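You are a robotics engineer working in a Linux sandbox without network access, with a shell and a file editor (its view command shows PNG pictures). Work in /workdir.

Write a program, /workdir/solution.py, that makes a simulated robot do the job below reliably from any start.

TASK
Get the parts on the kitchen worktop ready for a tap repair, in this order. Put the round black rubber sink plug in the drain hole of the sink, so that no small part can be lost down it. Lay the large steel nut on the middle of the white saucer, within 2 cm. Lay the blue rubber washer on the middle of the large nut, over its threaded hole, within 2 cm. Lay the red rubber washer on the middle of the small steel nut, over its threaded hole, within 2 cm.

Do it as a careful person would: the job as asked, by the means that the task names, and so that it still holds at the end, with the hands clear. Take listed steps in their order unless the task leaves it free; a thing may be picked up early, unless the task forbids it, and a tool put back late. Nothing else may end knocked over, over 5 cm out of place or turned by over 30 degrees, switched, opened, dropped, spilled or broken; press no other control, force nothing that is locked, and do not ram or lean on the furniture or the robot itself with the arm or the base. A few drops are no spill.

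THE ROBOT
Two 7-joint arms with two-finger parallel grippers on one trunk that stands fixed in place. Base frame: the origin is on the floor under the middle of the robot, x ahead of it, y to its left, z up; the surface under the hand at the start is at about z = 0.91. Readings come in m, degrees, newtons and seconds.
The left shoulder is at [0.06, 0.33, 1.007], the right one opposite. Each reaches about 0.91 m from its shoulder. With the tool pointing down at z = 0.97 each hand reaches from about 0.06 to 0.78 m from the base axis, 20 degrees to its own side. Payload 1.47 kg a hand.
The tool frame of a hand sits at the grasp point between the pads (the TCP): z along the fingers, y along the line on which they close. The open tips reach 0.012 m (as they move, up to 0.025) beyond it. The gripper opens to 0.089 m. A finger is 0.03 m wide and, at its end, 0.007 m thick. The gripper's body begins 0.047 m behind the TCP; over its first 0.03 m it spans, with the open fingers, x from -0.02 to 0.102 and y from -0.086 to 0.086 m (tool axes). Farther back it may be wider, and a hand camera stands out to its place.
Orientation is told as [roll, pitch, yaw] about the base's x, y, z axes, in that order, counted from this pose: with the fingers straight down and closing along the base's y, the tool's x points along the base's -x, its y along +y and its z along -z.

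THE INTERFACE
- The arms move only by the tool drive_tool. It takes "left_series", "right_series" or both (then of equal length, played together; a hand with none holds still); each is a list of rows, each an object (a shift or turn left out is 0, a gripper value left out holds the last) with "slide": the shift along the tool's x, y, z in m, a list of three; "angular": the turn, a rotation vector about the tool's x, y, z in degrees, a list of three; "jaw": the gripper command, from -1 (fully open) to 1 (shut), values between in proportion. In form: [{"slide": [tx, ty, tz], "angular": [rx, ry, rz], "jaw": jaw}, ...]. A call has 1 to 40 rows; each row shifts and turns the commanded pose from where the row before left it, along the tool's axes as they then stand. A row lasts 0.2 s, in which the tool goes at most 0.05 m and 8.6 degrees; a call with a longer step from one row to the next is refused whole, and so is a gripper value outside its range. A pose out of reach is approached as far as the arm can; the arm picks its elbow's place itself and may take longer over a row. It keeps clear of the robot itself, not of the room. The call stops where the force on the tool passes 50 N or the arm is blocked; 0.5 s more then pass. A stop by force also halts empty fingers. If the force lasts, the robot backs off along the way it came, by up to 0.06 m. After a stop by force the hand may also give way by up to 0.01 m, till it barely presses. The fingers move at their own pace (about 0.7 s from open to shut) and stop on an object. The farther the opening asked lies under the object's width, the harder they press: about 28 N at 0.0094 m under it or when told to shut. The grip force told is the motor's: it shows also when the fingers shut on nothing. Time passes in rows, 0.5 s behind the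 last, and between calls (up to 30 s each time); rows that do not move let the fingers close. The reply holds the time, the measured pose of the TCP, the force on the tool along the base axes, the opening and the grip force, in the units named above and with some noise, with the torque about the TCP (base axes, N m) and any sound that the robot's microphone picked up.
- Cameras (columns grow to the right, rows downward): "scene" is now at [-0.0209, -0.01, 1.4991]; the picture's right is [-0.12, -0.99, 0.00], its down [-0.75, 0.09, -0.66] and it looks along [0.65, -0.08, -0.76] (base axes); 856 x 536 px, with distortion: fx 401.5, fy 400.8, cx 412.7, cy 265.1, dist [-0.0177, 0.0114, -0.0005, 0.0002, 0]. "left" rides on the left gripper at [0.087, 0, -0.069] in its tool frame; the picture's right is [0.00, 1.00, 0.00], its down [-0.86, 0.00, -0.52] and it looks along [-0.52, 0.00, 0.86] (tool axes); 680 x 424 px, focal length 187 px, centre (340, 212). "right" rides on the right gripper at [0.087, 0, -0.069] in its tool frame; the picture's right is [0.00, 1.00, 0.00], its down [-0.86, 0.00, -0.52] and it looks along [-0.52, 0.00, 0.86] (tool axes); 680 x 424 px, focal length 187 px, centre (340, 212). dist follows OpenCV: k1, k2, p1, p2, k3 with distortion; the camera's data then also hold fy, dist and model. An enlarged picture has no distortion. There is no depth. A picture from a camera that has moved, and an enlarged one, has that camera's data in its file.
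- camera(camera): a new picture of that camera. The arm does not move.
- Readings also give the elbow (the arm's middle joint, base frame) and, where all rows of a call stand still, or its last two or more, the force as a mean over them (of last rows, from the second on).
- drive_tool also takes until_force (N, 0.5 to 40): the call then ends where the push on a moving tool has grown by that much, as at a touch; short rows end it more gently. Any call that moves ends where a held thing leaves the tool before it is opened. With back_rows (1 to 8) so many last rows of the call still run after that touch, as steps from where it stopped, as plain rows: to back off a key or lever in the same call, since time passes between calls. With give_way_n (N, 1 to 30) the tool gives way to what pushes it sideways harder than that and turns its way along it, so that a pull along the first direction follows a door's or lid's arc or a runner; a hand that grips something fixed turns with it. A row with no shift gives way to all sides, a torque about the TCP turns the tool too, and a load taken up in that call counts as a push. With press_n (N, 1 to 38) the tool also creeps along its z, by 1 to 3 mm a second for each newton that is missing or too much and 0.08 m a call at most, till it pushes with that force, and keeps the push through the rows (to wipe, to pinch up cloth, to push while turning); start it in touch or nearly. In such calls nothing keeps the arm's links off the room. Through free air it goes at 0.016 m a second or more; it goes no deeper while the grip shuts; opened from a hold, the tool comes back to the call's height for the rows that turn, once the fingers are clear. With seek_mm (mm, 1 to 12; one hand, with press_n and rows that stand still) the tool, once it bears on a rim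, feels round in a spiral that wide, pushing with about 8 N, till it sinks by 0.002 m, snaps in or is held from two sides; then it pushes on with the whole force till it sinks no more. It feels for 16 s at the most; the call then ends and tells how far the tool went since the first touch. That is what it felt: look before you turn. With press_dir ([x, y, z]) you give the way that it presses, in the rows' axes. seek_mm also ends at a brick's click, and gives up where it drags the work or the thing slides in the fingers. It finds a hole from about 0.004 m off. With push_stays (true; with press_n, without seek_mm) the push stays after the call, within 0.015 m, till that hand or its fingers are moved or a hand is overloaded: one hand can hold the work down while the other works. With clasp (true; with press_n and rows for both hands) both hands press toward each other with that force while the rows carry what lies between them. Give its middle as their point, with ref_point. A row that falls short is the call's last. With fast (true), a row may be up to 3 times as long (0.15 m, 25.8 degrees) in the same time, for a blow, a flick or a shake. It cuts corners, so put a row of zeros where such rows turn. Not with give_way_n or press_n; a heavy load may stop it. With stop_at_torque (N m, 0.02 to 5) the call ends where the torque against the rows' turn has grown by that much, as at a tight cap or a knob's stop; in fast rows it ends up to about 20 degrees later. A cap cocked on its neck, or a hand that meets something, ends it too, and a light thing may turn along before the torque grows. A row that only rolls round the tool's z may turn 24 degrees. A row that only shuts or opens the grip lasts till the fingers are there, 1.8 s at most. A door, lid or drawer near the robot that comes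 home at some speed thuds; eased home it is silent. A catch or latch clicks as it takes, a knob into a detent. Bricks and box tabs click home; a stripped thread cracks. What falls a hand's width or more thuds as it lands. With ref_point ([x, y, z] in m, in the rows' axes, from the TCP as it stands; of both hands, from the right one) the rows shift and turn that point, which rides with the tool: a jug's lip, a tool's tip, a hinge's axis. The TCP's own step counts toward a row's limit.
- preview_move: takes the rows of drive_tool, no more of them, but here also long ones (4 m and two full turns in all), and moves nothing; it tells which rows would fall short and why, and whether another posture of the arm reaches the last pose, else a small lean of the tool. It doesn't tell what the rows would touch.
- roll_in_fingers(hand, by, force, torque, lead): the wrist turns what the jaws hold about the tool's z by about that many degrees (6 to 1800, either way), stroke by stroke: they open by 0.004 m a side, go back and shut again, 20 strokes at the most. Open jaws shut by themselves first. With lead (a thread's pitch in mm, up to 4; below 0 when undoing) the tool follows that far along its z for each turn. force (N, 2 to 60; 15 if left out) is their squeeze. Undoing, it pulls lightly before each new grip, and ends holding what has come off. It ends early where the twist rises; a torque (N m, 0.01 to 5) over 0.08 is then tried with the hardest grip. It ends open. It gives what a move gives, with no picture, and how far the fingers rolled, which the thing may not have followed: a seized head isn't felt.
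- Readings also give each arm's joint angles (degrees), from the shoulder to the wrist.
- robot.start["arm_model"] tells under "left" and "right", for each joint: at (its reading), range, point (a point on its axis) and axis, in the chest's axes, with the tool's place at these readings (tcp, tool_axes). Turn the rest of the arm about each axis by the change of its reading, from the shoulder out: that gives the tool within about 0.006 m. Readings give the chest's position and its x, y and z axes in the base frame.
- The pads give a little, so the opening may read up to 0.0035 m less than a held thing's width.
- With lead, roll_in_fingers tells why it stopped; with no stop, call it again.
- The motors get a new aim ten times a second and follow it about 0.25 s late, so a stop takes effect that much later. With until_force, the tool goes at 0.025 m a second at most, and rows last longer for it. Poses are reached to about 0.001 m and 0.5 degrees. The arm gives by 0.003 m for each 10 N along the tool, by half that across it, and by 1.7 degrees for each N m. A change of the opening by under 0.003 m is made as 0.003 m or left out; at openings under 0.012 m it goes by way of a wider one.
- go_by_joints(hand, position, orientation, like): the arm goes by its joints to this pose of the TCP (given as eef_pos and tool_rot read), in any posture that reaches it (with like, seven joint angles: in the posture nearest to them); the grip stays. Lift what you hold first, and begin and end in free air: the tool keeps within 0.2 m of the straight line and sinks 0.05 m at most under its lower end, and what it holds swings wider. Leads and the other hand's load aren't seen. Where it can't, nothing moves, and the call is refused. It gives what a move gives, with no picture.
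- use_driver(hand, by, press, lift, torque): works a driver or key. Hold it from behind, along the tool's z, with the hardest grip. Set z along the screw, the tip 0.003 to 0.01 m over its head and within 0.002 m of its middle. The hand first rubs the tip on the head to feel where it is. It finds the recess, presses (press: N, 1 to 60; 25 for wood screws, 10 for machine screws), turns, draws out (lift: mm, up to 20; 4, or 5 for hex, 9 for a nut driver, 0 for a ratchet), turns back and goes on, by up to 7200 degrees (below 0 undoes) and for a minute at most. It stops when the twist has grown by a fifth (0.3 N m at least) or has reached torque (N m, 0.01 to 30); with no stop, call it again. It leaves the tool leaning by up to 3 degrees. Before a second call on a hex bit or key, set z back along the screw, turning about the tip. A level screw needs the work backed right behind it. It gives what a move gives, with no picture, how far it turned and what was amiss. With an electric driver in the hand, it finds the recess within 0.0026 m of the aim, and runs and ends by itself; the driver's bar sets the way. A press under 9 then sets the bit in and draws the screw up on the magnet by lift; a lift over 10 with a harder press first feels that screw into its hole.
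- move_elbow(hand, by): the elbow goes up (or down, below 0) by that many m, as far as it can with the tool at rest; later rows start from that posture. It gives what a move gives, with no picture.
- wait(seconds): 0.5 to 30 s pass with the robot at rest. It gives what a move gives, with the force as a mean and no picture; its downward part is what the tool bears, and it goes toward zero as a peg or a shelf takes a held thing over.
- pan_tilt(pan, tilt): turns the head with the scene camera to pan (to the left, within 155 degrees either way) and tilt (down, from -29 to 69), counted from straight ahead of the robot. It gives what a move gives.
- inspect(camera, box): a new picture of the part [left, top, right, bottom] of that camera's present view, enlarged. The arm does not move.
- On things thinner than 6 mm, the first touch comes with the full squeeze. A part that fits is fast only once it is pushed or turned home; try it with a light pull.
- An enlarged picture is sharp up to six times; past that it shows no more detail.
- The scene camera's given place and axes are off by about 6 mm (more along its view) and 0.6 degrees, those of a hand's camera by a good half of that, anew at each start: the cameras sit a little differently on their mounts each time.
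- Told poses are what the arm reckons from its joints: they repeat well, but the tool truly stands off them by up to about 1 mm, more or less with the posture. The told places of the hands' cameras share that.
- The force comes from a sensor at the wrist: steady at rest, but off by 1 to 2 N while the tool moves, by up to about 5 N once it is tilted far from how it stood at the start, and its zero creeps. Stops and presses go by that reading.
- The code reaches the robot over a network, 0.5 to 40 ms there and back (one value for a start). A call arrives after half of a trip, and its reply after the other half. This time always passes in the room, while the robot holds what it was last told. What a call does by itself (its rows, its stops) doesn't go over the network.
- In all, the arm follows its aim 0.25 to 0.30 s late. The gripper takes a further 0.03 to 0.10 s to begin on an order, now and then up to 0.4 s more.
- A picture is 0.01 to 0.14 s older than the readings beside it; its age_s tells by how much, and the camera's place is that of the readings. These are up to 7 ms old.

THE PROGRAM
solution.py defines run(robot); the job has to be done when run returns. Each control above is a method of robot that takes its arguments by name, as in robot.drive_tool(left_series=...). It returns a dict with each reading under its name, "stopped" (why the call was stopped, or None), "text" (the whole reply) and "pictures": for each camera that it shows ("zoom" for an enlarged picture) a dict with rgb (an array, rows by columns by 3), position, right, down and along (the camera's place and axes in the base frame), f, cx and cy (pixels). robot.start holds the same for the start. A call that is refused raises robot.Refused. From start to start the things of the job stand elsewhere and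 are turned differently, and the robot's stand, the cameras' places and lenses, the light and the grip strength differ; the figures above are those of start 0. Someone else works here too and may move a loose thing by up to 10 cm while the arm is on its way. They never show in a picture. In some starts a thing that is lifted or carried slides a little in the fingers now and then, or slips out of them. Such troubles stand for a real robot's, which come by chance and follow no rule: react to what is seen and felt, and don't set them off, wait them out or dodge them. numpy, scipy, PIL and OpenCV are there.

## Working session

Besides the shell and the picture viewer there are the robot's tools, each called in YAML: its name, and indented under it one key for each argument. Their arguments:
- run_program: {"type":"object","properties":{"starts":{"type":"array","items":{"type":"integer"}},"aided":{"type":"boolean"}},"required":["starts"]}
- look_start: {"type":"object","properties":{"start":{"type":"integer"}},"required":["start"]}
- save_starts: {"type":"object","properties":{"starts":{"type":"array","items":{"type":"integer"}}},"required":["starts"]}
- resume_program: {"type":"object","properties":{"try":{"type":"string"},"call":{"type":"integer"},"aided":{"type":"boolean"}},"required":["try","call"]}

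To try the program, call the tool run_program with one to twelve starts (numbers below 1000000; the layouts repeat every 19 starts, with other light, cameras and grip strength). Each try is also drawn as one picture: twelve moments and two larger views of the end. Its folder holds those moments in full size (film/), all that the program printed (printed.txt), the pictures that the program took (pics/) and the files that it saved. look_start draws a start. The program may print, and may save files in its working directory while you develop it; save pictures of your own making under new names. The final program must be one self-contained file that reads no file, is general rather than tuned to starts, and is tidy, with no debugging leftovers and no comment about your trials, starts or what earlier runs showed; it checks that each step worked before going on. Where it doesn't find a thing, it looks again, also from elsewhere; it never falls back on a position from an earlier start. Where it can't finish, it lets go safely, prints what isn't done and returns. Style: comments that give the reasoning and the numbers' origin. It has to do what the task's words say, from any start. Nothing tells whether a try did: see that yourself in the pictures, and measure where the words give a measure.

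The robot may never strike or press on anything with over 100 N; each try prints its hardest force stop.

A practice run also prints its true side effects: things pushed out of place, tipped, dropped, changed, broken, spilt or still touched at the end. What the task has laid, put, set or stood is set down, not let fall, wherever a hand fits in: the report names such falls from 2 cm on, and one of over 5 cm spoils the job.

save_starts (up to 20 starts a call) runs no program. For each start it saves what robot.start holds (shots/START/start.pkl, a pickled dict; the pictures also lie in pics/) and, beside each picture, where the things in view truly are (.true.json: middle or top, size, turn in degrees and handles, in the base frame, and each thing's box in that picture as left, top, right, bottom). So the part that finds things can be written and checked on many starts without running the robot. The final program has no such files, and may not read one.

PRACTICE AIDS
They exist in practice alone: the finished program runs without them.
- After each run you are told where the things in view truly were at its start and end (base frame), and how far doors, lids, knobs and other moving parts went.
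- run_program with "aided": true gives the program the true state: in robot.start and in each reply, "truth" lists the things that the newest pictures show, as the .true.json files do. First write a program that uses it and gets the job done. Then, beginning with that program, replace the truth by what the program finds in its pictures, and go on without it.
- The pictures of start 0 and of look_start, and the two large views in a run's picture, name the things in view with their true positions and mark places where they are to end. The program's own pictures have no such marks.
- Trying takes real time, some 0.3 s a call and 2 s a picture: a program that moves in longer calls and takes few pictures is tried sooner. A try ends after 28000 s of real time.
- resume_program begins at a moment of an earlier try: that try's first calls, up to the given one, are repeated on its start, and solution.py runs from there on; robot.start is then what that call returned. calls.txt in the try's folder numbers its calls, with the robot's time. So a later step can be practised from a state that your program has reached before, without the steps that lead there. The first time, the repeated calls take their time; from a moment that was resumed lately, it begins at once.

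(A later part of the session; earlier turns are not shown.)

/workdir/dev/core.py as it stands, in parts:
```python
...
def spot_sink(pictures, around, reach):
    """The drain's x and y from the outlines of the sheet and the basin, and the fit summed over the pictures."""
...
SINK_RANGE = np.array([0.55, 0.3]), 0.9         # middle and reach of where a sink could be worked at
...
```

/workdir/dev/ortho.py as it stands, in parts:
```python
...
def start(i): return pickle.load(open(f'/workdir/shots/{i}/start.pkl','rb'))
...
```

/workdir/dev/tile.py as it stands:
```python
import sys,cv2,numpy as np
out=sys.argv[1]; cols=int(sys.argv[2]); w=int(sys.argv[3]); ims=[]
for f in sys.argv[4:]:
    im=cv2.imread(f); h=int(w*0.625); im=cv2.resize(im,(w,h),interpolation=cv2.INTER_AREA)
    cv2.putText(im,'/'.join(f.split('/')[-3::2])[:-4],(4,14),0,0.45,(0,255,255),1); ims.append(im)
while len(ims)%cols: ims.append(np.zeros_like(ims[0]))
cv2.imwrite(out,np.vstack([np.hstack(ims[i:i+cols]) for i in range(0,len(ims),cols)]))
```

run_program:
  starts: [208,209,219,220,221,222,223,224]

```text
start 208: the program ran to its end; ended at 44 s after 33 calls; force stops 11, the hardest at 76 N; side effects: none; picture: runs/019_start208/film.png
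truly, at the start (base frame, m): sink plug middle [0.711, 0.64, 0.925], turned 126.0 degrees; sink outlet top [0.525, 0.945, 0.767], turned -90.0 degrees; m sixteen nut middle [0.369, 0.414, 0.916], turned 80.0 degrees; saucer middle [0.553, 0.377, 0.919], turned 63.0 degrees; trap washer middle [0.443, 0.339, 0.911], turned 31.0 degrees; hose washer middle [0.469, 0.097, 0.911], turned 93.0 degrees; m ten nut middle [0.54, 0.106, 0.914], turned 86.0 degrees; key tag middle [0.412, 0.19, 0.911], turned 0.0 degrees; tap lever middle [0.623, 0.626, 1.064], turned to -0.0 degrees (shut 0.0, open 28.0); kettle switch middle [0.58, -0.107, 0.948], turned to 0.0 degrees (shut 0.0, open 14.0); kettle lid middle [0.661, -0.039, 1.136], turned to -0.0 degrees (shut 0.0, open 82.0); kettle middle [0.666, -0.064, 1.03], turned -78.0 degrees; kettle base middle [0.66, -0.035, 0.921], turned -78.0 degrees; dish cloth middle [0.608, 0.705, 0.997], its own corners [[0.633, 0.67, 0.944], [0.598, 0.756, 0.957], [0.579, 0.751, 0.958], [0.611, 0.664, 0.945]], 20% lying open; cutlery drawer middle [0.448, -0.14, 0.797], slid to 0.0 (shut 0.0, open 0.42); dishwasher start key middle [0.248, 0.285, 0.815], slid to -0.0 (shut 0.0, open 0.003)
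truly, at the end (base frame, m): sink plug middle [0.711, 0.64, 0.925], turned 126.0 degrees; sink outlet top [0.525, 0.945, 0.767], turned -90.0 degrees; m sixteen nut middle [0.369, 0.414, 0.916], turned 80.0 degrees; saucer middle [0.553, 0.377, 0.919], turned 63.0 degrees; trap washer middle [0.443, 0.339, 0.911], turned 31.0 degrees; hose washer middle [0.469, 0.097, 0.911], turned 93.0 degrees; m ten nut middle [0.54, 0.106, 0.914], turned 86.0 degrees; dishwasher start key middle [0.248, 0.285, 0.815], slid to -0.0 (shut 0.0, open 0.003); cutlery drawer middle [0.448, -0.14, 0.797], slid to 0.0 (shut 0.0, open 0.42); key tag middle [0.412, 0.19, 0.911], turned 0.0 degrees; kettle switch middle [0.58, -0.107, 0.948], turned to 0.0 degrees (shut 0.0, open 14.0); tap lever middle [0.623, 0.626, 1.064], turned to -0.0 degrees (shut 0.0, open 28.0); dish cloth middle [0.608, 0.705, 0.997], its own corners [[0.633, 0.67, 0.944], [0.598, 0.756, 0.957], [0.579, 0.751, 0.958], [0.611, 0.664, 0.945]], 20% lying open
truly, parts that move: tap lever turns from 0 (shut) to 28 (open) degrees: -0 at the start, -0 to -0 on the way, -0 at the end; kettle switch turns from 0 (shut) to 14 (open) degrees: 0 at the start, 0 to 0 on the way, 0 at the end; kettle lid turns from 0 (shut) to 82 (open) degrees: -0 at the start, -0 to -0 on the way, -0 at the end; cutlery drawer slides from 0 (shut) to 420 (open) mm: 0 at the start, 0 to 0 on the way, 0 at the end; dishwasher start key slides from 0 (shut) to 3 (open) mm: -0 at the start, -0 to -0 on the way, -0 at the end
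Setback: the right hand was stopped on its way.
Setback: the right hand was stopped on its way.
Setback: the right hand was stopped on its way.
Setback: the right hand was stopped on its way.
Setback: the right hand was stopped on its way.
Setback: the right hand was stopped on its way.
Setback: the right hand was stopped on its way.
Setback: the right hand was stopped on its way.
Setback: the right hand was stopped on its way.
Setback: the right hand was stopped on its way.
Setback: the right hand was stopped on its way.
Not done: the sink plug is not on the drain.
Not done: the large nut is not on the saucer.
Not done: the blue washer is not on the large nut.
Not done: the red washer is not on the small nut.
cpu 6 wall 48

start 209: the program ran to its end; ended at 796 s after 575 calls; force stops 0; side effects: none; picture: runs/019_start209/film.png
truly, at the start (base frame, m): sink plug middle [0.564, -0.01, 0.925], turned -97.0 degrees; sink outlet top [0.525, 0.295, 0.767], turned -90.0 degrees; m sixteen nut middle [0.287, -0.306, 0.916], turned -129.0 degrees; saucer middle [0.538, -0.404, 0.919], turned -86.0 degrees; trap washer middle [0.287, -0.482, 0.911], turned -51.0 degrees; hose washer middle [0.396, -0.56, 0.911], turned -19.0 degrees; m ten nut middle [0.335, -0.345, 0.914], turned -28.0 degrees; key tag middle [0.32, -0.536, 0.911], turned 0.0 degrees; sponge middle [0.582, 0.55, 0.926]; tea towel middle [0.021, 0.565, 1.019], its own corners [[0.029, 0.598, 0.643], [0.017, 0.54, 0.647], [-0.019, 0.55, 1.242], [0.023, 0.599, 1.228]], 4% lying open; kettle lid middle [0.661, -0.689, 1.136], turned to -0.0 degrees (shut 0.0, open 82.0); washing-up liquid bottle middle [0.715, 0.55, 1.04], turned -48.0 degrees
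truly, at the end (base frame, m): sink plug middle [0.525, 0.298, 0.78], turned -80.0 degrees; sink outlet top [0.525, 0.295, 0.767], turned -90.0 degrees; m sixteen nut middle [0.539, -0.403, 0.921], turned -102.0 degrees; saucer middle [0.538, -0.404, 0.919], turned -86.0 degrees; trap washer middle [0.518, -0.402, 0.925], turned -59.0 degrees; hose washer middle [0.396, -0.56, 0.911], turned -19.0 degrees; m ten nut middle [0.335, -0.345, 0.914], turned -28.0 degrees; key tag middle [0.32, -0.536, 0.911], turned 0.0 degrees; dishwasher rinse key middle [0.248, -0.276, 0.835], slid to -0.0 (shut 0.0, open 0.003); sponge middle [0.582, 0.55, 0.926]; dishwasher quick key middle [0.248, -0.238, 0.835], slid to -0.0 (shut 0.0, open 0.003); tea towel middle [0.021, 0.565, 1.019], its own corners [[0.029, 0.598, 0.643], [0.017, 0.54, 0.647], [-0.019, 0.55, 1.242], [0.023, 0.599, 1.228]], 4% lying open; dishwasher eco key middle [0.248, -0.2, 0.835], slid to -0.0 (shut 0.0, open 0.003); bottle cap middle [0.715, 0.55, 1.165], turned -48.0 degrees; washing-up liquid bottle middle [0.715, 0.55, 1.04], turned -48.0 degrees; dishwasher power key middle [0.248, -0.157, 0.835], slid to -0.0 (shut 0.0, open 0.003)
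truly, parts that move: kettle lid turns from 0 (shut) to 82 (open) degrees: -0 at the start, -0 to -0 on the way, -0 at the end; cutlery drawer slides from 0 (shut) to 420 (open) mm: 0 at the start, 0 to 0 on the way, 0 at the end; kettle switch turns from 0 (shut) to 14 (open) degrees: 0 at the start, 0 to 0 on the way, 0 at the end; tap lever turns from 0 (shut) to 28 (open) degrees: -0 at the start, -0 to -0 on the way, -0 at the end; dishwasher start key slides from 0 (shut) to 3 (open) mm: -0 at the start, -0 to -0 on the way, -0 at the end; dishwasher rinse key slides from 0 (shut) to 3 (open) mm: -0 at the start, -0 to -0 on the way, -0 at the end; dishwasher quick key slides from 0 (shut) to 3 (open) mm: -0 at the start, -0 to -0 on the way, -0 at the end; dishwasher eco key slides from 0 (shut) to 3 (open) mm: -0 at the start, -0 to -0 on the way, -0 at the end
The sink plug is on the drain, 0.003 m from its middle.
Setback: it slipped out of the fingers.
The large nut is on the saucer, 0.001 m from its middle.
Setback: it slipped out of the fingers.
Setback: the blue washer is not where it was seen.
Setback: the blue washer is not where it was seen.
Setback: the blue washer is not where it was seen.
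Setback: the blue washer is not where it was seen.
Setback: the blue washer is not where it was seen.
Setback: the blue washer is not where it was seen.
Setback: the blue washer is not where it was seen.
Setback: the blue washer is not where it was seen.
Setback: the blue washer is not where it was seen.
Not done: the blue washer is not on the large nut.
Not done: the red washer is not on the small nut.
cpu 201 wall 894

start 219: the program ran to its end; ended at 180 s after 118 calls; force stops 0; side effects: none; picture: runs/019_start219/film.png
truly, at the start (base frame, m): sink plug middle [0.656, -0.083, 0.925], turned 63.0 degrees; sink outlet top [0.525, 0.345, 0.767], turned -90.0 degrees; m sixteen nut middle [0.501, -0.205, 0.916], turned -156.0 degrees; saucer middle [0.54, -0.328, 0.919], turned 154.0 degrees; trap washer middle [0.44, -0.286, 0.911], turned -86.0 degrees; hose washer middle [0.318, -0.239, 0.911], turned 130.0 degrees; m ten nut middle [0.514, -0.519, 0.914], turned 35.0 degrees; tap lever middle [0.623, 0.026, 1.064], turned to -0.0 degrees (shut 0.0, open 28.0); dish cloth middle [0.608, 0.105, 0.997], its own corners [[0.633, 0.07, 0.944], [0.598, 0.156, 0.957], [0.579, 0.151, 0.958], [0.611, 0.064, 0.945]], 20% lying open; dishwasher start key middle [0.248, -0.315, 0.815], slid to -0.0 (shut 0.0, open 0.003); key tag middle [0.32, -0.56, 0.911], turned 0.0 degrees; kettle plug middle [0.829, -0.078, 1.075], turned -90.0 degrees
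truly, at the end (base frame, m): sink plug middle [0.524, 0.348, 0.78], turned 73.0 degrees; sink outlet top [0.525, 0.345, 0.767], turned -90.0 degrees; m sixteen nut middle [0.54, -0.327, 0.921], turned -149.0 degrees; saucer middle [0.54, -0.328, 0.919], turned 154.0 degrees; trap washer middle [0.54, -0.328, 0.929], turned -86.0 degrees; hose washer middle [0.515, -0.519, 0.919], turned 125.0 degrees; m ten nut middle [0.514, -0.519, 0.914], turned 35.0 degrees; key tag middle [0.32, -0.56, 0.911], turned 0.0 degrees; dishwasher start key middle [0.248, -0.315, 0.815], slid to -0.0 (shut 0.0, open 0.003); cutlery drawer middle [0.448, -0.74, 0.797], slid to 0.0 (shut 0.0, open 0.42); sponge middle [0.582, 0.6, 0.926]; kettle switch middle [0.58, -0.707, 0.948], turned to 0.0 degrees (shut 0.0, open 14.0)
truly, parts that move: tap lever turns from 0 (shut) to 28 (open) degrees: -0 at the start, -0 to -0 on the way, -0 at the end; dishwasher start key slides from 0 (shut) to 3 (open) mm: -0 at the start, -0 to -0 on the way, -0 at the end; cutlery drawer slides from 0 (shut) to 420 (open) mm: 0 at the start, 0 to 0 on the way, 0 at the end; kettle switch turns from 0 (shut) to 14 (open) degrees: 0 at the start, 0 to 0 on the way, 0 at the end; kettle lid turns from 0 (shut) to 82 (open) degrees: -0 at the start, -0 to -0 on the way, -0 at the end; dishwasher door turns from 0 (shut) to 89 (open) degrees: 0 at the start, 0 to 0 on the way, 0 at the end; portion drawer slides from 0 (shut) to 420 (open) mm: 0 at the start, 0 to 0 on the way, 0 at the end
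The sink plug is on the drain, 0.002 m from its middle.
The large nut is on the saucer, 0.001 m from its middle.
The blue washer is on the large nut, 0.001 m from its middle.
The red washer is on the small nut, 0.001 m from its middle.
cpu 38 wall 216

start 220: the program ran to its end; ended at 294 s after 169 calls; force stops 0; side effects: none; picture: runs/019_start220/film.png
truly, at the start (base frame, m): sink plug middle [0.78, -0.046, 0.925], turned -125.0 degrees; sink outlet top [0.575, 0.295, 0.767], turned -90.0 degrees; m sixteen nut middle [0.329, -0.493, 0.916], turned -1.0 degrees; saucer middle [0.583, -0.391, 0.919], turned -8.0 degrees; trap washer middle [0.354, -0.234, 0.911], turned -29.0 degrees; hose washer middle [0.385, -0.595, 0.911], turned 133.0 degrees; m ten nut middle [0.478, -0.45, 0.914], turned -147.0 degrees; sponge middle [0.632, 0.55, 0.926]; key tag middle [0.37, -0.51, 0.911], turned 0.0 degrees; bottle cap middle [0.765, 0.55, 1.165], turned -48.0 degrees; washing-up liquid bottle middle [0.765, 0.55, 1.04], turned -48.0 degrees; dishwasher start key middle [0.298, -0.365, 0.815], slid to -0.0 (shut 0.0, open 0.003); soap pump middle [0.841, 0.505, 1.125], slid to -0.0 (shut 0.0, open 0.013); dishwasher power key middle [0.298, -0.157, 0.835], slid to -0.0 (shut 0.0, open 0.003); hand soap bottle middle [0.848, 0.524, 1.001], turned -20.0 degrees; dish cloth middle [0.658, 0.055, 0.997], its own corners [[0.683, 0.02, 0.944], [0.648, 0.106, 0.957], [0.629, 0.101, 0.958], [0.661, 0.014, 0.945]], 20% lying open
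truly, at the end (base frame, m): sink plug middle [0.576, 0.295, 0.78], turned 106.0 degrees; sink outlet top [0.575, 0.295, 0.767], turned -90.0 degrees; m sixteen nut middle [0.584, -0.391, 0.921], turned 17.0 degrees; saucer middle [0.583, -0.391, 0.919], turned -8.0 degrees; trap washer middle [0.585, -0.391, 0.929], turned -53.0 degrees; hose washer middle [0.48, -0.451, 0.919], turned 145.0 degrees; m ten nut middle [0.478, -0.45, 0.914], turned -147.0 degrees; key tag middle [0.37, -0.51, 0.911], turned 0.0 degrees; dishwasher start key middle [0.298, -0.365, 0.815], slid to -0.0 (shut 0.0, open 0.003); dishwasher rinse key middle [0.298, -0.276, 0.835], slid to -0.0 (shut 0.0, open 0.003); sponge middle [0.632, 0.55, 0.926]; dishwasher quick key middle [0.298, -0.238, 0.835], slid to -0.0 (shut 0.0, open 0.003); dishwasher eco key middle [0.298, -0.2, 0.835], slid to -0.0 (shut 0.0, open 0.003); washing-up liquid bottle middle [0.765, 0.55, 1.04], turned -48.0 degrees; cutlery drawer middle [0.498, -0.79, 0.797], slid to 0.0 (shut 0.0, open 0.42)
truly, parts that move: dishwasher start key slides from 0 (shut) to 3 (open) mm: -0 at the start, -0 to -0 on the way, -0 at the end; soap pump slides from 0 (shut) to 13 (open) mm: -0 at the start, -0 to -0 on the way, -0 at the end; dishwasher power key slides from 0 (shut) to 3 (open) mm: -0 at the start, -0 to -0 on the way, -0 at the end; cutlery drawer slides from 0 (shut) to 420 (open) mm: 0 at the start, 0 to 0 on the way, 0 at the end; tap lever turns from 0 (shut) to 28 (open) degrees: -0 at the start, -0 to -0 on the way, -0 at the end; dishwasher quick key slides from 0 (shut) to 3 (open) mm: -0 at the start, -0 to -0 on the way, -0 at the end; dishwasher eco key slides from 0 (shut) to 3 (open) mm: -0 at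 the start, -0 to -0 on the way, -0 at the end; dishwasher rinse key slides from 0 (shut) to 3 (open) mm: -0 at the start, -0 to -0 on the way, -0 at the end
The sink plug is on the drain, 0.003 m from its middle.
The large nut is on the saucer, 0.001 m from its middle.
The blue washer is on the large nut, 0.001 m from its middle.
The red washer is on the small nut, 0.002 m from its middle.
cpu 64 wall 337

start 221: the program ran to its end; ended at 236 s after 163 calls; force stops 0; side effects: none; picture: runs/019_start221/film.png
truly, at the start (base frame, m): sink plug middle [0.735, 0.205, 0.925], turned -30.0 degrees; sink outlet top [0.525, 0.445, 0.767], turned -90.0 degrees; m sixteen nut middle [0.375, -0.476, 0.916], turned -140.0 degrees; saucer middle [0.567, -0.277, 0.919], turned 173.0 degrees; trap washer middle [0.371, -0.102, 0.911], turned -92.0 degrees; hose washer middle [0.376, -0.352, 0.911], turned -159.0 degrees; m ten nut middle [0.299, -0.524, 0.914], turned 87.0 degrees; sponge middle [0.582, 0.7, 0.926]; dish cloth middle [0.608, 0.205, 0.997], its own corners [[0.633, 0.17, 0.944], [0.598, 0.256, 0.957], [0.579, 0.251, 0.958], [0.611, 0.164, 0.945]], 20% lying open; washing-up liquid bottle middle [0.715, 0.7, 1.04], turned -48.0 degrees; key tag middle [0.32, -0.494, 0.911], turned 0.0 degrees; dishwasher start key middle [0.248, -0.215, 0.815], slid to -0.0 (shut 0.0, open 0.003); tap lever middle [0.623, 0.126, 1.064], turned to -0.0 degrees (shut 0.0, open 28.0); hand soap bottle middle [0.798, 0.674, 1.001], turned -20.0 degrees
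truly, at the end (base frame, m): sink outlet top [0.525, 0.445, 0.767], turned -90.0 degrees; m sixteen nut middle [0.567, -0.277, 0.921], turned -143.0 degrees; saucer middle [0.567, -0.277, 0.919], turned 173.0 degrees; trap washer middle [0.565, -0.276, 0.929], turned -111.0 degrees; hose washer middle [0.299, -0.524, 0.919], turned 178.0 degrees; m ten nut middle [0.299, -0.524, 0.914], turned 87.0 degrees; key tag middle [0.32, -0.494, 0.911], turned 0.0 degrees; cutlery drawer middle [0.448, -0.64, 0.797], slid to 0.0 (shut 0.0, open 0.42); dishwasher start key middle [0.248, -0.215, 0.815], slid to -0.0 (shut 0.0, open 0.003); kettle switch middle [0.58, -0.607, 0.948], turned to 0.0 degrees (shut 0.0, open 14.0); sponge middle [0.582, 0.7, 0.926]; portion drawer middle [0.443, -0.64, 0.673], slid to 0.0 (shut 0.0, open 0.42); kettle middle [0.666, -0.564, 1.03], turned -78.0 degrees
truly, parts that move: dishwasher start key slides from 0 (shut) to 3 (open) mm: -0 at the start, -0 to -0 on the way, -0 at the end; tap lever turns from 0 (shut) to 28 (open) degrees: -0 at the start, -0 to -0 on the way, -0 at the end; cutlery drawer slides from 0 (shut) to 420 (open) mm: 0 at the start, 0 to 0 on the way, 0 at the end; kettle switch turns from 0 (shut) to 14 (open) degrees: 0 at the start, 0 to 0 on the way, 0 at the end; portion drawer slides from 0 (shut) to 420 (open) mm: 0 at the start, 0 to 0 on the way, 0 at the end; soap pump slides from 0 (shut) to 13 (open) mm: -0 at the start, -0 to -0 on the way, -0 at the end; kettle lid turns from 0 (shut) to 82 (open) degrees: -0 at the start, -0 to -0 on the way, -0 at the end; dishwasher door turns from 0 (shut) to 89 (open) degrees: 0 at the start, 0 to 0 on the way, 0 at the end
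The sink plug is on the drain, 0.002 m from its middle.
Setback: it slipped out of the fingers.
The large nut is on the saucer, 0.001 m from its middle.
Setback: it slipped out of the fingers.
The blue washer is on the large nut, 0.001 m from its middle.
The red washer is on the small nut, 0.001 m from its middle.
cpu 66 wall 297

start 222: the program ran to its end; ended at 201 s after 132 calls; force stops 0; side effects: none; picture: runs/019_start222/film.png
truly, at the start (base frame, m): sink plug middle [0.762, 0.093, 0.925], turned 35.0 degrees; sink outlet top [0.575, 0.345, 0.767], turned -90.0 degrees; m sixteen nut middle [0.587, -0.327, 0.916], turned 178.0 degrees; saucer middle [0.475, -0.524, 0.919], turned -93.0 degrees; trap washer middle [0.475, -0.341, 0.911], turned -54.0 degrees; hose washer middle [0.376, -0.305, 0.911], turned -1.0 degrees; m ten nut middle [0.386, -0.333, 0.914], turned -95.0 degrees; sponge middle [0.632, 0.6, 0.926]; dishwasher rinse key middle [0.298, -0.226, 0.835], slid to -0.0 (shut 0.0, open 0.003); key tag middle [0.37, -0.449, 0.911], turned 0.0 degrees; dishwasher quick key middle [0.298, -0.188, 0.835], slid to -0.0 (shut 0.0, open 0.003); dishwasher eco key middle [0.298, -0.15, 0.835], slid to -0.0 (shut 0.0, open 0.003); bottle cap middle [0.765, 0.6, 1.165], turned -48.0 degrees; dishwasher power key middle [0.298, -0.107, 0.835], slid to -0.0 (shut 0.0, open 0.003); dishwasher start key middle [0.298, -0.315, 0.815], slid to -0.0 (shut 0.0, open 0.003); washing-up liquid bottle middle [0.765, 0.6, 1.04], turned -48.0 degrees
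truly, at the end (base frame, m): sink plug middle [0.576, 0.348, 0.78], turned 56.0 degrees; sink outlet top [0.575, 0.345, 0.767], turned -90.0 degrees; m sixteen nut middle [0.473, -0.524, 0.921], turned 145.0 degrees; saucer middle [0.475, -0.524, 0.919], turned -93.0 degrees; trap washer middle [0.473, -0.524, 0.929], turned -73.0 degrees; hose washer middle [0.385, -0.332, 0.919], turned 25.0 degrees; m ten nut middle [0.386, -0.333, 0.914], turned -95.0 degrees; key tag middle [0.37, -0.449, 0.911], turned 0.0 degrees; dishwasher start key middle [0.298, -0.315, 0.815], slid to -0.0 (shut 0.0, open 0.003); dishwasher rinse key middle [0.298, -0.226, 0.835], slid to -0.0 (shut 0.0, open 0.003); dishwasher quick key middle [0.298, -0.188, 0.835], slid to -0.0 (shut 0.0, open 0.003); cutlery drawer middle [0.498, -0.74, 0.797], slid to 0.0 (shut 0.0, open 0.42)
truly, parts that move: dishwasher rinse key slides from 0 (shut) to 3 (open) mm: -0 at the start, -0 to -0 on the way, -0 at the end; dishwasher quick key slides from 0 (shut) to 3 (open) mm: -0 at the start, -0 to -0 on the way, -0 at the end; dishwasher eco key slides from 0 (shut) to 3 (open) mm: -0 at the start, -0 to -0 on the way, -0 at the end; dishwasher power key slides from 0 (shut) to 3 (open) mm: -0 at the start, -0 to -0 on the way, -0 at the end; dishwasher start key slides from 0 (shut) to 3 (open) mm: -0 at the start, -0 to -0 on the way, -0 at the end; soap pump slides from 0 (shut) to 13 (open) mm: -0 at the start, -0 to -0 on the way, -0 at the end; cutlery drawer slides from 0 (shut) to 420 (open) mm: 0 at the start, 0 to 0 on the way, 0 at the end; tap lever turns from 0 (shut) to 28 (open) degrees: -0 at the start, -0 to -0 on the way, -0 at the end
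The sink plug is on the drain, 0.003 m from its middle.
The large nut is on the saucer, 0.001 m from its middle.
The blue washer is on the large nut, 0.000 m from its middle.
The red washer is on the small nut, 0.001 m from its middle.
cpu 45 wall 246

start 223: the program ran to its end; ended at 200 s after 132 calls; force stops 0; side effects: none; picture: runs/019_start223/film.png
truly, at the start (base frame, m): sink plug middle [0.511, -0.094, 0.925], turned 31.0 degrees; sink outlet top [0.525, 0.345, 0.767], turned -90.0 degrees; m sixteen nut middle [0.276, -0.333, 0.916], turned -53.0 degrees; saucer middle [0.53, -0.371, 0.919], turned 63.0 degrees; trap washer middle [0.38, -0.26, 0.911], turned -66.0 degrees; hose washer middle [0.279, -0.296, 0.911], turned 77.0 degrees; m ten nut middle [0.524, -0.216, 0.914], turned -62.0 degrees; tap lever middle [0.623, 0.026, 1.064], turned to -0.0 degrees (shut 0.0, open 28.0); dish cloth middle [0.608, 0.105, 0.997], its own corners [[0.633, 0.07, 0.944], [0.598, 0.156, 0.957], [0.579, 0.151, 0.958], [0.611, 0.064, 0.945]], 20% lying open; key tag middle [0.32, -0.439, 0.911], turned 0.0 degrees; dishwasher start key middle [0.248, -0.315, 0.815], slid to -0.0 (shut 0.0, open 0.003); kettle plug middle [0.829, -0.078, 1.075], turned -90.0 degrees
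truly, at the end (base frame, m): sink plug middle [0.524, 0.343, 0.78], turned 67.0 degrees; sink outlet top [0.525, 0.345, 0.767], turned -90.0 degrees; m sixteen nut middle [0.53, -0.371, 0.921], turned -126.0 degrees; saucer middle [0.53, -0.371, 0.919], turned 63.0 degrees; trap washer middle [0.529, -0.371, 0.929], turned -65.0 degrees; hose washer middle [0.525, -0.216, 0.919], turned 81.0 degrees; m ten nut middle [0.524, -0.216, 0.914], turned -62.0 degrees; key tag middle [0.32, -0.439, 0.911], turned 0.0 degrees; dishwasher start key middle [0.248, -0.315, 0.815], slid to -0.0 (shut 0.0, open 0.003); sponge middle [0.582, 0.6, 0.926]; cutlery drawer middle [0.448, -0.74, 0.797], slid to 0.0 (shut 0.0, open 0.42); checked hand towel middle [-0.108, 0.621, 1.023], its own corners [[-0.215, 0.61, 0.655], [-0.053, 0.595, 0.656], [-0.126, 0.571, 1.222], [-0.098, 0.649, 1.219]], 5% lying open; kettle switch middle [0.58, -0.707, 0.948], turned to 0.0 degrees (shut 0.0, open 14.0); washing-up liquid bottle middle [0.715, 0.6, 1.04], turned -48.0 degrees
truly, parts that move: tap lever turns from 0 (shut) to 28 (open) degrees: -0 at the start, -0 to -0 on the way, -0 at the end; dishwasher start key slides from 0 (shut) to 3 (open) mm: -0 at the start, -0 to -0 on the way, -0 at the end; cutlery drawer slides from 0 (shut) to 420 (open) mm: 0 at the start, 0 to 0 on the way, 0 at the end; kettle switch turns from 0 (shut) to 14 (open) degrees: 0 at the start, 0 to 0 on the way, 0 at the end; dishwasher door turns from 0 (shut) to 89 (open) degrees: 0 at the start, 0 to 0 on the way, 0 at the end; kettle lid turns from 0 (shut) to 82 (open) degrees: -0 at the start, -0 to -0 on the way, -0 at the end
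The sink plug is on the drain, 0.001 m from its middle.
The large nut is on the saucer, 0.001 m from its middle.
Setback: the fingers missed the blue washer.
The blue washer is on the large nut, 0.001 m from its middle.
The red washer is on the small nut, 0.001 m from its middle.
cpu 42 wall 240

start 224: the program ran to its end; ended at 196 s after 133 calls; force stops 0; side effects: none; picture: runs/019_start224/film.png
truly, at the start (base frame, m): sink plug middle [0.697, -0.124, 0.925], turned -14.0 degrees; sink outlet top [0.575, 0.345, 0.767], turned -90.0 degrees; m sixteen nut middle [0.604, -0.207, 0.916], turned 68.0 degrees; saucer middle [0.437, -0.241, 0.919], turned 121.0 degrees; trap washer middle [0.403, -0.349, 0.911], turned -45.0 degrees; hose washer middle [0.303, -0.329, 0.911], turned -52.0 degrees; m ten nut middle [0.396, -0.568, 0.914], turned -5.0 degrees; key tag middle [0.37, -0.498, 0.911], turned 0.0 degrees; dishwasher rinse key middle [0.298, -0.226, 0.835], slid to -0.0 (shut 0.0, open 0.003); dishwasher start key middle [0.298, -0.315, 0.815], slid to -0.0 (shut 0.0, open 0.003); dishwasher quick key middle [0.298, -0.188, 0.835], slid to -0.0 (shut 0.0, open 0.003); dishwasher eco key middle [0.298, -0.15, 0.835], slid to -0.0 (shut 0.0, open 0.003); dishwasher power key middle [0.298, -0.107, 0.835], slid to -0.0 (shut 0.0, open 0.003); tea towel middle [0.071, 0.615, 1.019], its own corners [[0.079, 0.648, 0.643], [0.067, 0.59, 0.647], [0.031, 0.6, 1.242], [0.073, 0.649, 1.228]], 4% lying open; sponge middle [0.632, 0.6, 0.926]
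truly, at the end (base frame, m): sink plug middle [0.576, 0.346, 0.78], turned 2.0 degrees; sink outlet top [0.575, 0.345, 0.767], turned -90.0 degrees; m sixteen nut middle [0.436, -0.241, 0.921], turned 54.0 degrees; saucer middle [0.437, -0.241, 0.919], turned 121.0 degrees; trap washer middle [0.436, -0.241, 0.929], turned -26.0 degrees; hose washer middle [0.396, -0.567, 0.919], turned -82.0 degrees; m ten nut middle [0.396, -0.568, 0.914], turned -5.0 degrees; key tag middle [0.37, -0.498, 0.911], turned 0.0 degrees; tea towel middle [0.071, 0.615, 1.019], its own corners [[0.079, 0.648, 0.643], [0.067, 0.59, 0.647], [0.031, 0.6, 1.242], [0.073, 0.649, 1.228]], 4% lying open; dishwasher start key middle [0.298, -0.315, 0.815], slid to -0.0 (shut 0.0, open 0.003); dishwasher rinse key middle [0.298, -0.226, 0.835], slid to -0.0 (shut 0.0, open 0.003); dishwasher quick key middle [0.298, -0.188, 0.835], slid to -0.0 (shut 0.0, open 0.003); cutlery drawer middle [0.498, -0.74, 0.797], slid to 0.0 (shut 0.0, open 0.42); dishwasher eco key middle [0.298, -0.15, 0.835], slid to -0.0 (shut 0.0, open 0.003)
truly, parts that move: dishwasher rinse key slides from 0 (shut) to 3 (open) mm: -0 at the start, -0 to -0 on the way, -0 at the end; dishwasher start key slides from 0 (shut) to 3 (open) mm: -0 at the start, -0 to -0 on the way, -0 at the end; dishwasher quick key slides from 0 (shut) to 3 (open) mm: -0 at the start, -0 to -0 on the way, -0 at the end; dishwasher eco key slides from 0 (shut) to 3 (open) mm: -0 at the start, -0 to -0 on the way, -0 at the end; dishwasher power key slides from 0 (shut) to 3 (open) mm: -0 at the start, -0 to -0 on the way, -0 at the end; cutlery drawer slides from 0 (shut) to 420 (open) mm: 0 at the start, 0 to 0 on the way, 0 at the end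; tap lever turns from 0 (shut) to 28 (open) degrees: -0 at the start, -0 to -0 on the way, -0 at the end; dishwasher door turns from 0 (shut) to 89 (open) degrees: 0 at the start, 0 to 0 on the way, 0 at the end
The sink plug is on the drain, 0.001 m from its middle.
The large nut is on the saucer, 0.001 m from its middle.
Setback: the fingers missed the blue washer.
Setback: the blue washer is not where it was seen.
The blue washer is on the large nut, 0.001 m from its middle.
The red washer is on the small nut, 0.001 m from its middle.
cpu 49 wall 233
```

View /workdir/runs/019_start208/film.png

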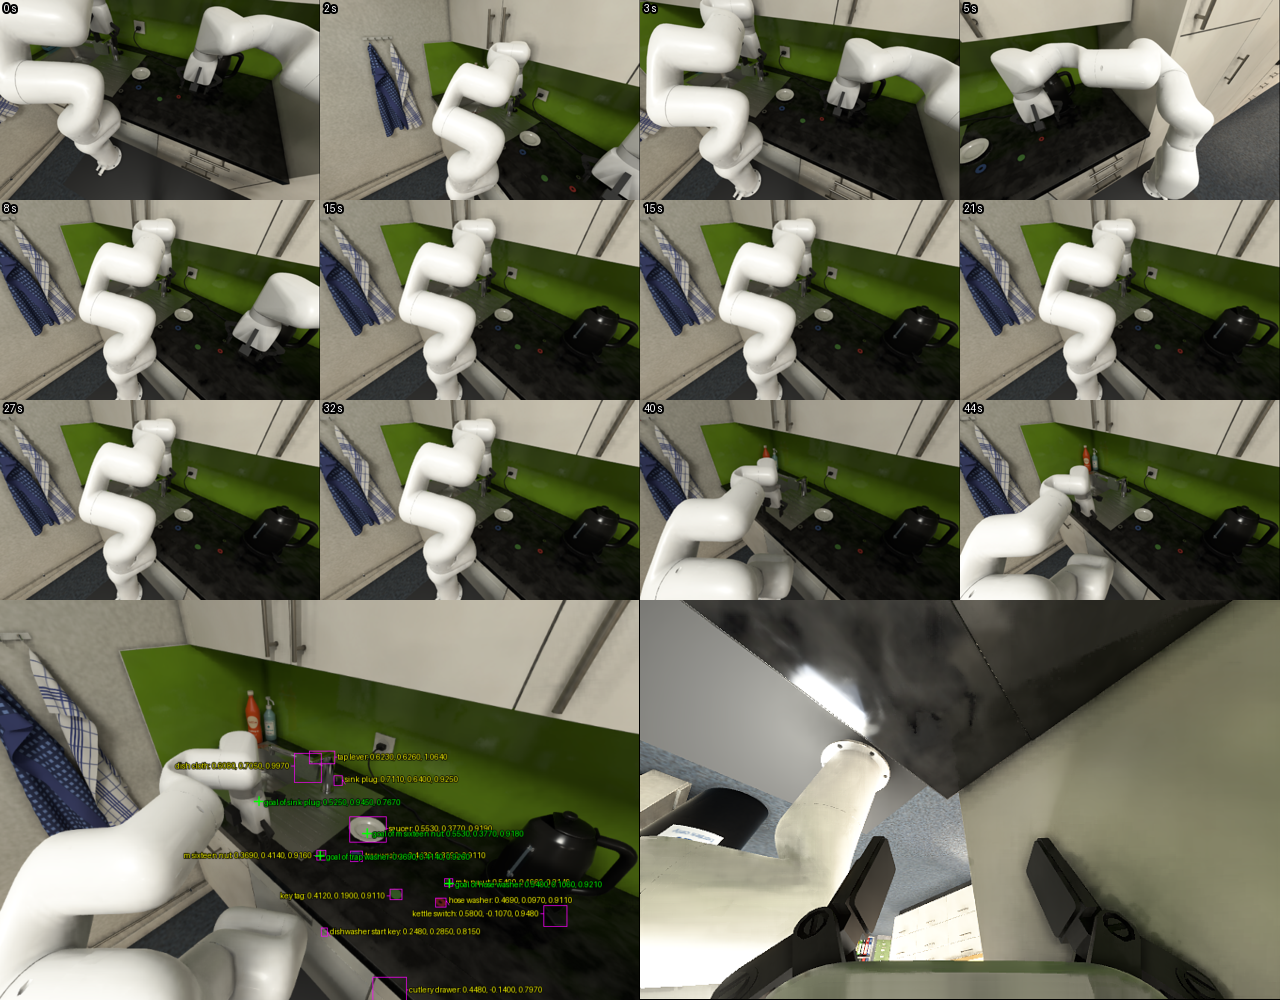

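```bash
cd /workdir; cat dev/calls.py; ls runs/019_start208 runs/019_start208/pics; cat runs/019_start208/verb.txt; python3 dev/calls.py 019_start208 0 14 2>&1 | cut -c1-250
```

```text
import pickle,sys,glob,numpy as np
np.set_printoptions(suppress=True,linewidth=200)
d=glob.glob(f'/workdir/runs/{sys.argv[1]}*')[0]
L=pickle.load(open(d+'/log.pkl','rb'))['log']
a,b=(int(sys.argv[2]),int(sys.argv[3])) if len(sys.argv)>2 else (0,len(L))
for i,(n,ar,r) in list(enumerate(L))[a:b+1]:
    h='left' if 'left_series' in ar or ar.get('hand')=='left' else 'right'
    T=[(t['centre'],t['tilt']) for t in r.get('truth') or [] if len(sys.argv)>4 and sys.argv[4] in t['name'] and 'tilt' in t]
    if n in('drive_tool','move_elbow'):
        rows=ar.get(h+'_series',[])
        print(i,'%.0f'%r['t'],h[0],len(rows),('jaw' if rows and 'jaw' in rows[0] else ar.get('until_force','')),np.round(r[h+'_eef_pos'],4),np.round(r[h+'_tool_rot']),*(['q',np.round(r[h+'_joint angles']).astype(int)] if len(sys.argv)<5 else []),'w',r[h+'_width'],'G',r[h+'_grip_force'],'F',np.round(r[h+'_force'],1),(r['stopped'] or '').split(':')[-1][:45].split(';')[0],*T)
    else: print(i,n,ar.get('camera',''),*T)
runs/019_start208:
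calls.txt
film
film.png
log.pkl
pics
printed.txt
solution.py
verb.txt

runs/019_start208/pics:
000_left.json
000_left.png
000_right.json
000_right.png
000_scene.json
000_scene.png
002_scene.json
002_scene.png
004_scene.json
004_scene.png
006_scene.json
006_scene.png
008_scene.json
008_scene.png
  #31 l [-0.395 -0.105  1.02 ] [0. 0. 0.] m 0.041
0 start 
1 pan_tilt 
2 camera scene
3 pan_tilt 
4 camera scene
5 pan_tilt 
6 camera scene
7 pan_tilt 
8 camera scene
9 16 r 26  [ 0.2698 -0.3599  1.04  ] [   2.   -4. -125.] q [  6 -54  -5 146  -9  90 -52] w 0.0887 G 0.1 F [ 0.5  0.2 -0.2]  the force on the tool passed its limit at 76
10 16 r 2  [ 0.2737 -0.3462  1.0416] [   1.   -3. -123.] q [  7 -54  -4 145  -7  89 -52] w 0.0887 G 0.2 F [0.1 0.  0.1] 
11 18 r 10  [ 0.2694 -0.3615  1.0386] [   3.   -7. -126.] q [  5 -54  -4 146 -10  90 -51] w 0.0887 G 0.1 F [ 0.3 -0.3  0.3]  the force on the tool passed its limit at 67
12 19 r 2  [ 0.2729 -0.3495  1.0395] [   2.   -5. -124.] q [  7 -53  -3 146  -8  89 -52] w 0.0887 G 0.0 F [ 0.2  0.  -0.1] 
13 20 r 10  [ 0.2696 -0.3624  1.0372] [   3.   -8. -127.] q [  5 -53  -3 146 -10  90 -50] w 0.0887 G 0.0 F [1.  2.7 0.3]  the force on the tool passed its limit at 58
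14 21 r 2  [ 0.2734 -0.3522  1.0373] [   3.   -7. -125.] q [  6 -53  -2 146  -9  89 -50] w 0.0887 G 0.1 F [ 0.1  0.  -0.1] 
```

```bash
cd /workdir; cat dev/data.py; cat dev/show.py; cat > dev/x.py <<'E'
import sys; sys.path.insert(0,'/workdir/dev')
from core import *
import json,glob
from PIL import Image
def load(f):
    p=json.load(open(f[:-4]+'.json')); p['rgb']=np.array(Image.open(f).convert('RGB')); return p
d='/workdir/runs/019_start208/pics/'
P=[load(d+n+'.png') for n in ('000_scene','000_left','000_right','002_scene','004_scene','006_scene','008_scene')]
for n in range(3,8): print(n,spot_sink(P[:n],*SINK_RANGE))
for p in P: print(spot_sink([p],*SINK_RANGE),spot_sink([p],np.array([.525,.945]),.02))
E
python3 dev/x.py; python3 dev/tile.py dev/t.png 3 560 runs/019_start208/pics/00{0_scene,0_left,0_right,2_scene,4_scene,8_scene}.png
```

```text
import sys,glob,pickle,json,os; sys.path.insert(0,'/workdir/dev')
import numpy as np,cv2,core
from core import *
np.set_printoptions(suppress=True,linewidth=200,precision=4)
NAMES={'sink plug':'sink plug','tipped plug':'sink plug','large nut':'m sixteen nut','small nut':'m ten nut','blue washer':'trap washer','red washer':'hose washer','saucer':'saucer','key tag':'key tag','drain':'sink outlet'}
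KINDS={k.name:k for k in (*LOOSE,DRAIN,TIPPED_PLUG)}
def pictures(pattern):
    for d in sorted(glob.glob(f'/workdir/runs/{pattern}*')):
        if not os.path.exists(d+'/log.pkl'): continue
        L=pickle.load(open(d+'/log.pkl','rb')); files=[f for f in sorted(glob.glob(d+'/pics/*.png')) if '/000_' not in f]
        st={};T={};n=0;asked={'left':.089,'right':.089}
        for i,(name,args,r) in enumerate(L['log']):
            st.update(r)
            for h in HANDS:
                for row in args.get(h+'_series',[]):
                    if 'jaw' in row: asked[h]=(1-row['jaw'])/2*.089
            for t in r.get('truth') or []: T[t['name']]=t
            if i==0: continue
            for c,p in (r.get('pictures') or {}).items():
                p=dict(p); f=files[n]; n+=1
                p['rgb']=cv2.imread(f)[:,:,::-1].copy(); p['file']=f; p['id']=d.split('/')[-1][:3]+d.split('start')[-1].rjust(4,'_')+'/'+f.split('/')[-1][:3]; p['run']=d
                p['cam']=cam=args.get('camera','scene'); p['T']=dict(T); p['queries']=[q for q in L['queries'] if q[0]==i]
                for k in('position','right','down','along'): p[k]=np.array(p[k],float)
                if cam in HANDS:
                    p['tcp']=np.array(st[cam+'_eef_pos']); p['axes']=Rotation.from_euler('xyz',st[cam+'_tool_rot'],degrees=True).as_matrix()@TOOL_AT_REST; p['w']=st[cam+'_width']; p['holding']=p['w']>asked[cam]+.0015
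                yield p
def foot(p,kind,T='truth'):
    t=p[T].get(NAMES[kind.name])
    if t is None: return None
    if kind is DRAIN: return np.array(t['top'])
    return np.array([*t['centre'][:2],t['foot_top_z'][0]])
def calibrated(pattern):
    C=pickle.load(open('/workdir/dev/cal.pkl','rb'))
    for p in pictures(pattern):
        if (p['id'][:7],p['cam']) in C: p['position']=p['position']+p['axes']@C[p['id'][:7],p['cam']]
        yield p
def poly(r,sides,turn=0):
    n=sides or 32; a=turn+(np.arange(n+1)+.5)*2*np.pi/n
    return r/(np.cos(np.pi/n) if sides else 1)*np.column_stack([np.cos(a),np.sin(a)])
import sys; sys.path.insert(0,'/workdir/dev')
from data import *
ids=sys.argv[3:]; cols=int(sys.argv[1]); w=int(sys.argv[2]); ims=[]
P={p['id']:p for r in sorted({i[:7] for i in ids}) for p in calibrated(r[:3]+'_start'+r[3:].strip('_')) if p['id'] in ids}
for i in ids:
    p=P[i]; im=(255*(p['rgb']/255)**0.7).astype('u1')[:,:,::-1].copy()
    for k in LOOSE:
        f=foot(p,k) if 'truth' in p else None
        if f is not None:
            u,v=project(p,f)
            if abs(u)<2000 and abs(v)<2000: cv2.putText(im,k.name[:2],(int(u),int(v)),0,0.5,(255,0,255),1)
    im=cv2.resize(im,(w,int(w*.625)),interpolation=cv2.INTER_AREA); cv2.putText(im,i,(4,14),0,0.45,(0,255,255),1); ims.append(im)
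while len(ims)%cols: ims.append(ims[0]*0)
cv2.imwrite('/workdir/dev/t.png',np.vstack([np.hstack(ims[i:i+cols]) for i in range(0,len(ims),cols)]))
3 (array([0.52302022, 0.9502805 ]), np.float32(0.63135177))
4 (array([0.52471152, 0.95074483]), np.float32(0.72707105))
5 (array([0.61439095, 0.62604433]), np.float32(0.95576096))
6 (array([0.61483809, 0.62504975]), np.float32(1.0604103))
7 (array([0.61460482, 0.62500552]), np.float32(1.3293982))
(array([0.4330147 , 0.09672167]), np.float32(0.28263628)) (array([0.54566369, 0.95256481]), np.float32(0.13297796))
(array([0.52219824, 0.94729389]), np.float32(0.4876484)) (array([0.52185043, 0.94794808]), np.float32(0.41342843))
(array([0.89879179, 0.21052143]), np.float32(0.2783794)) (array([0.52793116, 0.95459897]), np.float32(0.13189225))
(array([1.06286114, 0.5620001 ]), np.float32(0.28976905)) (array([0.53411694, 0.95398966]), np.float32(0.1267948))
(array([0.61972428, 0.62657014]), np.float32(0.2907118)) (array([0.54319332, 0.95235768]), np.float32(0.14700083))
(array([0.43380495, 0.08823778]), np.float32(0.23879015)) (array([0.54227934, 0.94364659]), np.float32(0.034510333))
(array([1.06816597, 0.58710638]), np.float32(0.29067758)) (array([0.53842672, 0.95453518]), np.float32(0.11554403))
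```

View /workdir/dev/t.png

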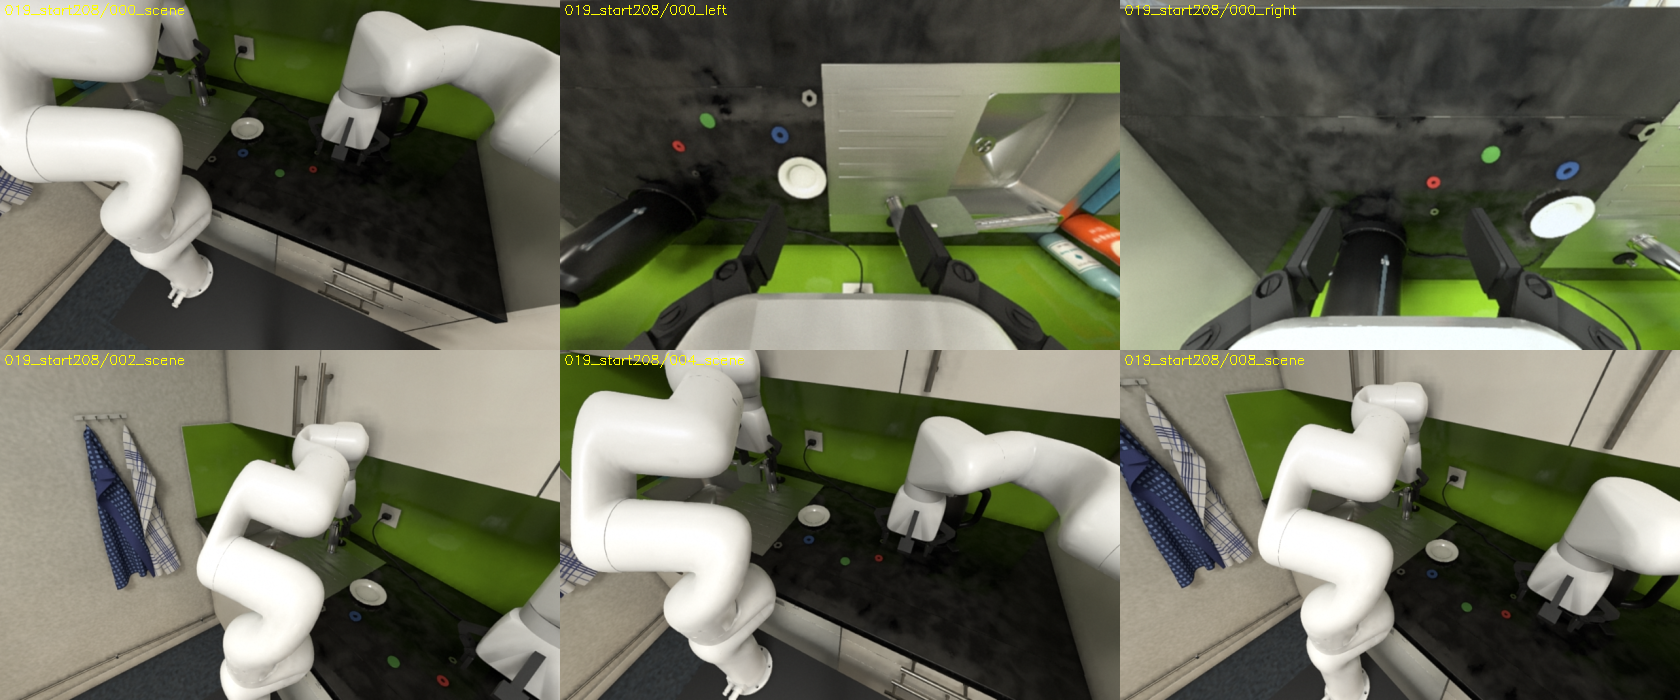

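```bash
cd /workdir; ls shots | tr '\n' ' '; cat > dev/x.py <<'E'
import sys; sys.path.insert(0,'/workdir/dev')
from core import *
import json,glob,pickle,os
np.set_printoptions(suppress=True,precision=3,linewidth=200)
for d in sorted(glob.glob('/workdir/shots/*'),key=lambda d:(int(d.split('/')[-1])%19,int(d.split('/')[-1]))):
    s=pickle.load(open(d+'/start.pkl','rb')); i=int(d.split('/')[-1])
    if i%19 in (0,1,11,18): print(i,i%19,np.array(s['left_eef_pos']),np.array(s['left_tool_rot']),np.array(s['right_eef_pos']),s['head pan, tilt'])
E
python3 dev/x.py; cat dev/ortho.py | head -40; python3 - <<'E'
import pickle
L=pickle.load(open('/workdir/runs/019_start208/log.pkl','rb'))['log'][0][2]
print(L['left_eef_pos'],L['right_eef_pos'],L['head pan, tilt'])
E
```

```text
0 1 10 11 12 13 14 15 16 17 18 2 3 4 5 6 7 8 9 0 0 [0.345 0.403 1.162] [ 0.1  0.  -0.1] [ 0.281 -0.415  1.194] [-7.0, 49.0]
1 1 [0.344 0.402 1.184] [-0.2  0.   0.2] [ 0.269 -0.285  1.202] [-20.1, 45.2]
11 11 [0.448 0.429 1.094] [0. 0. 0.] [ 0.341 -0.495  1.2  ] [-15.2, 50.7]
18 18 [0.357 0.44  1.128] [0. 0. 0.] [0.385 0.074 1.094] [38.0, 46.3]
import pickle,json,numpy as np,cv2
def project(pic,P):
    d=np.asarray(P,float)-np.array(pic['position']); z=d@np.array(pic['along'])
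    x=d@np.array(pic['right'])/z; y=d@np.array(pic['down'])/z
    if 'dist' in pic:
        k1,k2,p1,p2,k3=pic['dist']; r=x*x+y*y; g=1+k1*r+k2*r*r+k3*r**3
        x,y=x*g+2*p1*x*y+p2*(r+2*x*x), y*g+p1*(r+2*y*y)+2*p2*x*y
    u=pic['cx']+pic['f']*x; v=pic['cy']+pic.get('fy',pic['f'])*y
    return np.where(z>0,u,-1e4),np.where(z>0,v,-1e4)
def ray(pic,u,v):
    K=np.array([[pic['f'],0,pic['cx']],[0,pic.get('fy',pic['f']),pic['cy']],[0,0,1]])
    x,y=cv2.undistortPoints(np.array([[[u,v]]],float),K,np.array(pic.get('dist',[0,0,0,0,0]),float))[0,0]
    d=x*np.array(pic['right'])+y*np.array(pic['down'])+np.array(pic['along']); return np.array(pic['position']),d/np.linalg.norm(d)
def truth(i):
    T={}
    for c in ['scene','left','right']:
        for t in json.load(open(f'/workdir/shots/{i}/pics/000_{c}.true.json'))['things']: T[t['name']]=t
    return T
def start(i): return pickle.load(open(f'/workdir/shots/{i}/start.pkl','rb'))
if __name__=='__main__':
    acc=[]
    X,Y=np.meshgrid(np.arange(0.4,-0.4,-0.001),np.arange(0.4,-1.45,-0.001),indexing='ij')
    for i in range(19):
        o=truth(i)['sink outlet']['top']; pic=start(i)['pictures']['scene']
        u,v=project(pic,np.dstack([X+o[0],Y+o[1],0*X+0.912]))
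        im=cv2.remap(pic['rgb'],u.astype('f4'),v.astype('f4'),cv2.INTER_LINEAR).astype('f4')
        im[(u<0)|(u>855)|(v<0)|(v>535)]=np.nan
        acc.append(im)
    m=np.nan_to_num(np.nanmedian(acc,0)); m=(255*(m/255)**0.6).astype('u1')[:,:,::-1].copy()
    for x in np.arange(-0.3,0.4,0.1):
        r=int(round((0.4-x)*1000)); cv2.line(m,(0,r),(1850,r),(0,255,255),1); cv2.putText(m,f'{x:.1f}',(0,r),0,0.5,(0,255,255))
    for y in np.arange(-1.4,0.4,0.1):
        c=int(round((0.4-y)*1000)); cv2.line(m,(c,0),(c,800),(0,255,255),1); cv2.putText(m,f'{y:.1f}',(c,12),0,0.5,(0,255,255))
    cv2.imwrite('dev/t.png',m)
[0.4315, 0.4772, 1.1791] [0.3902, 0.0345, 1.0943] [23.2, 50.7]
```

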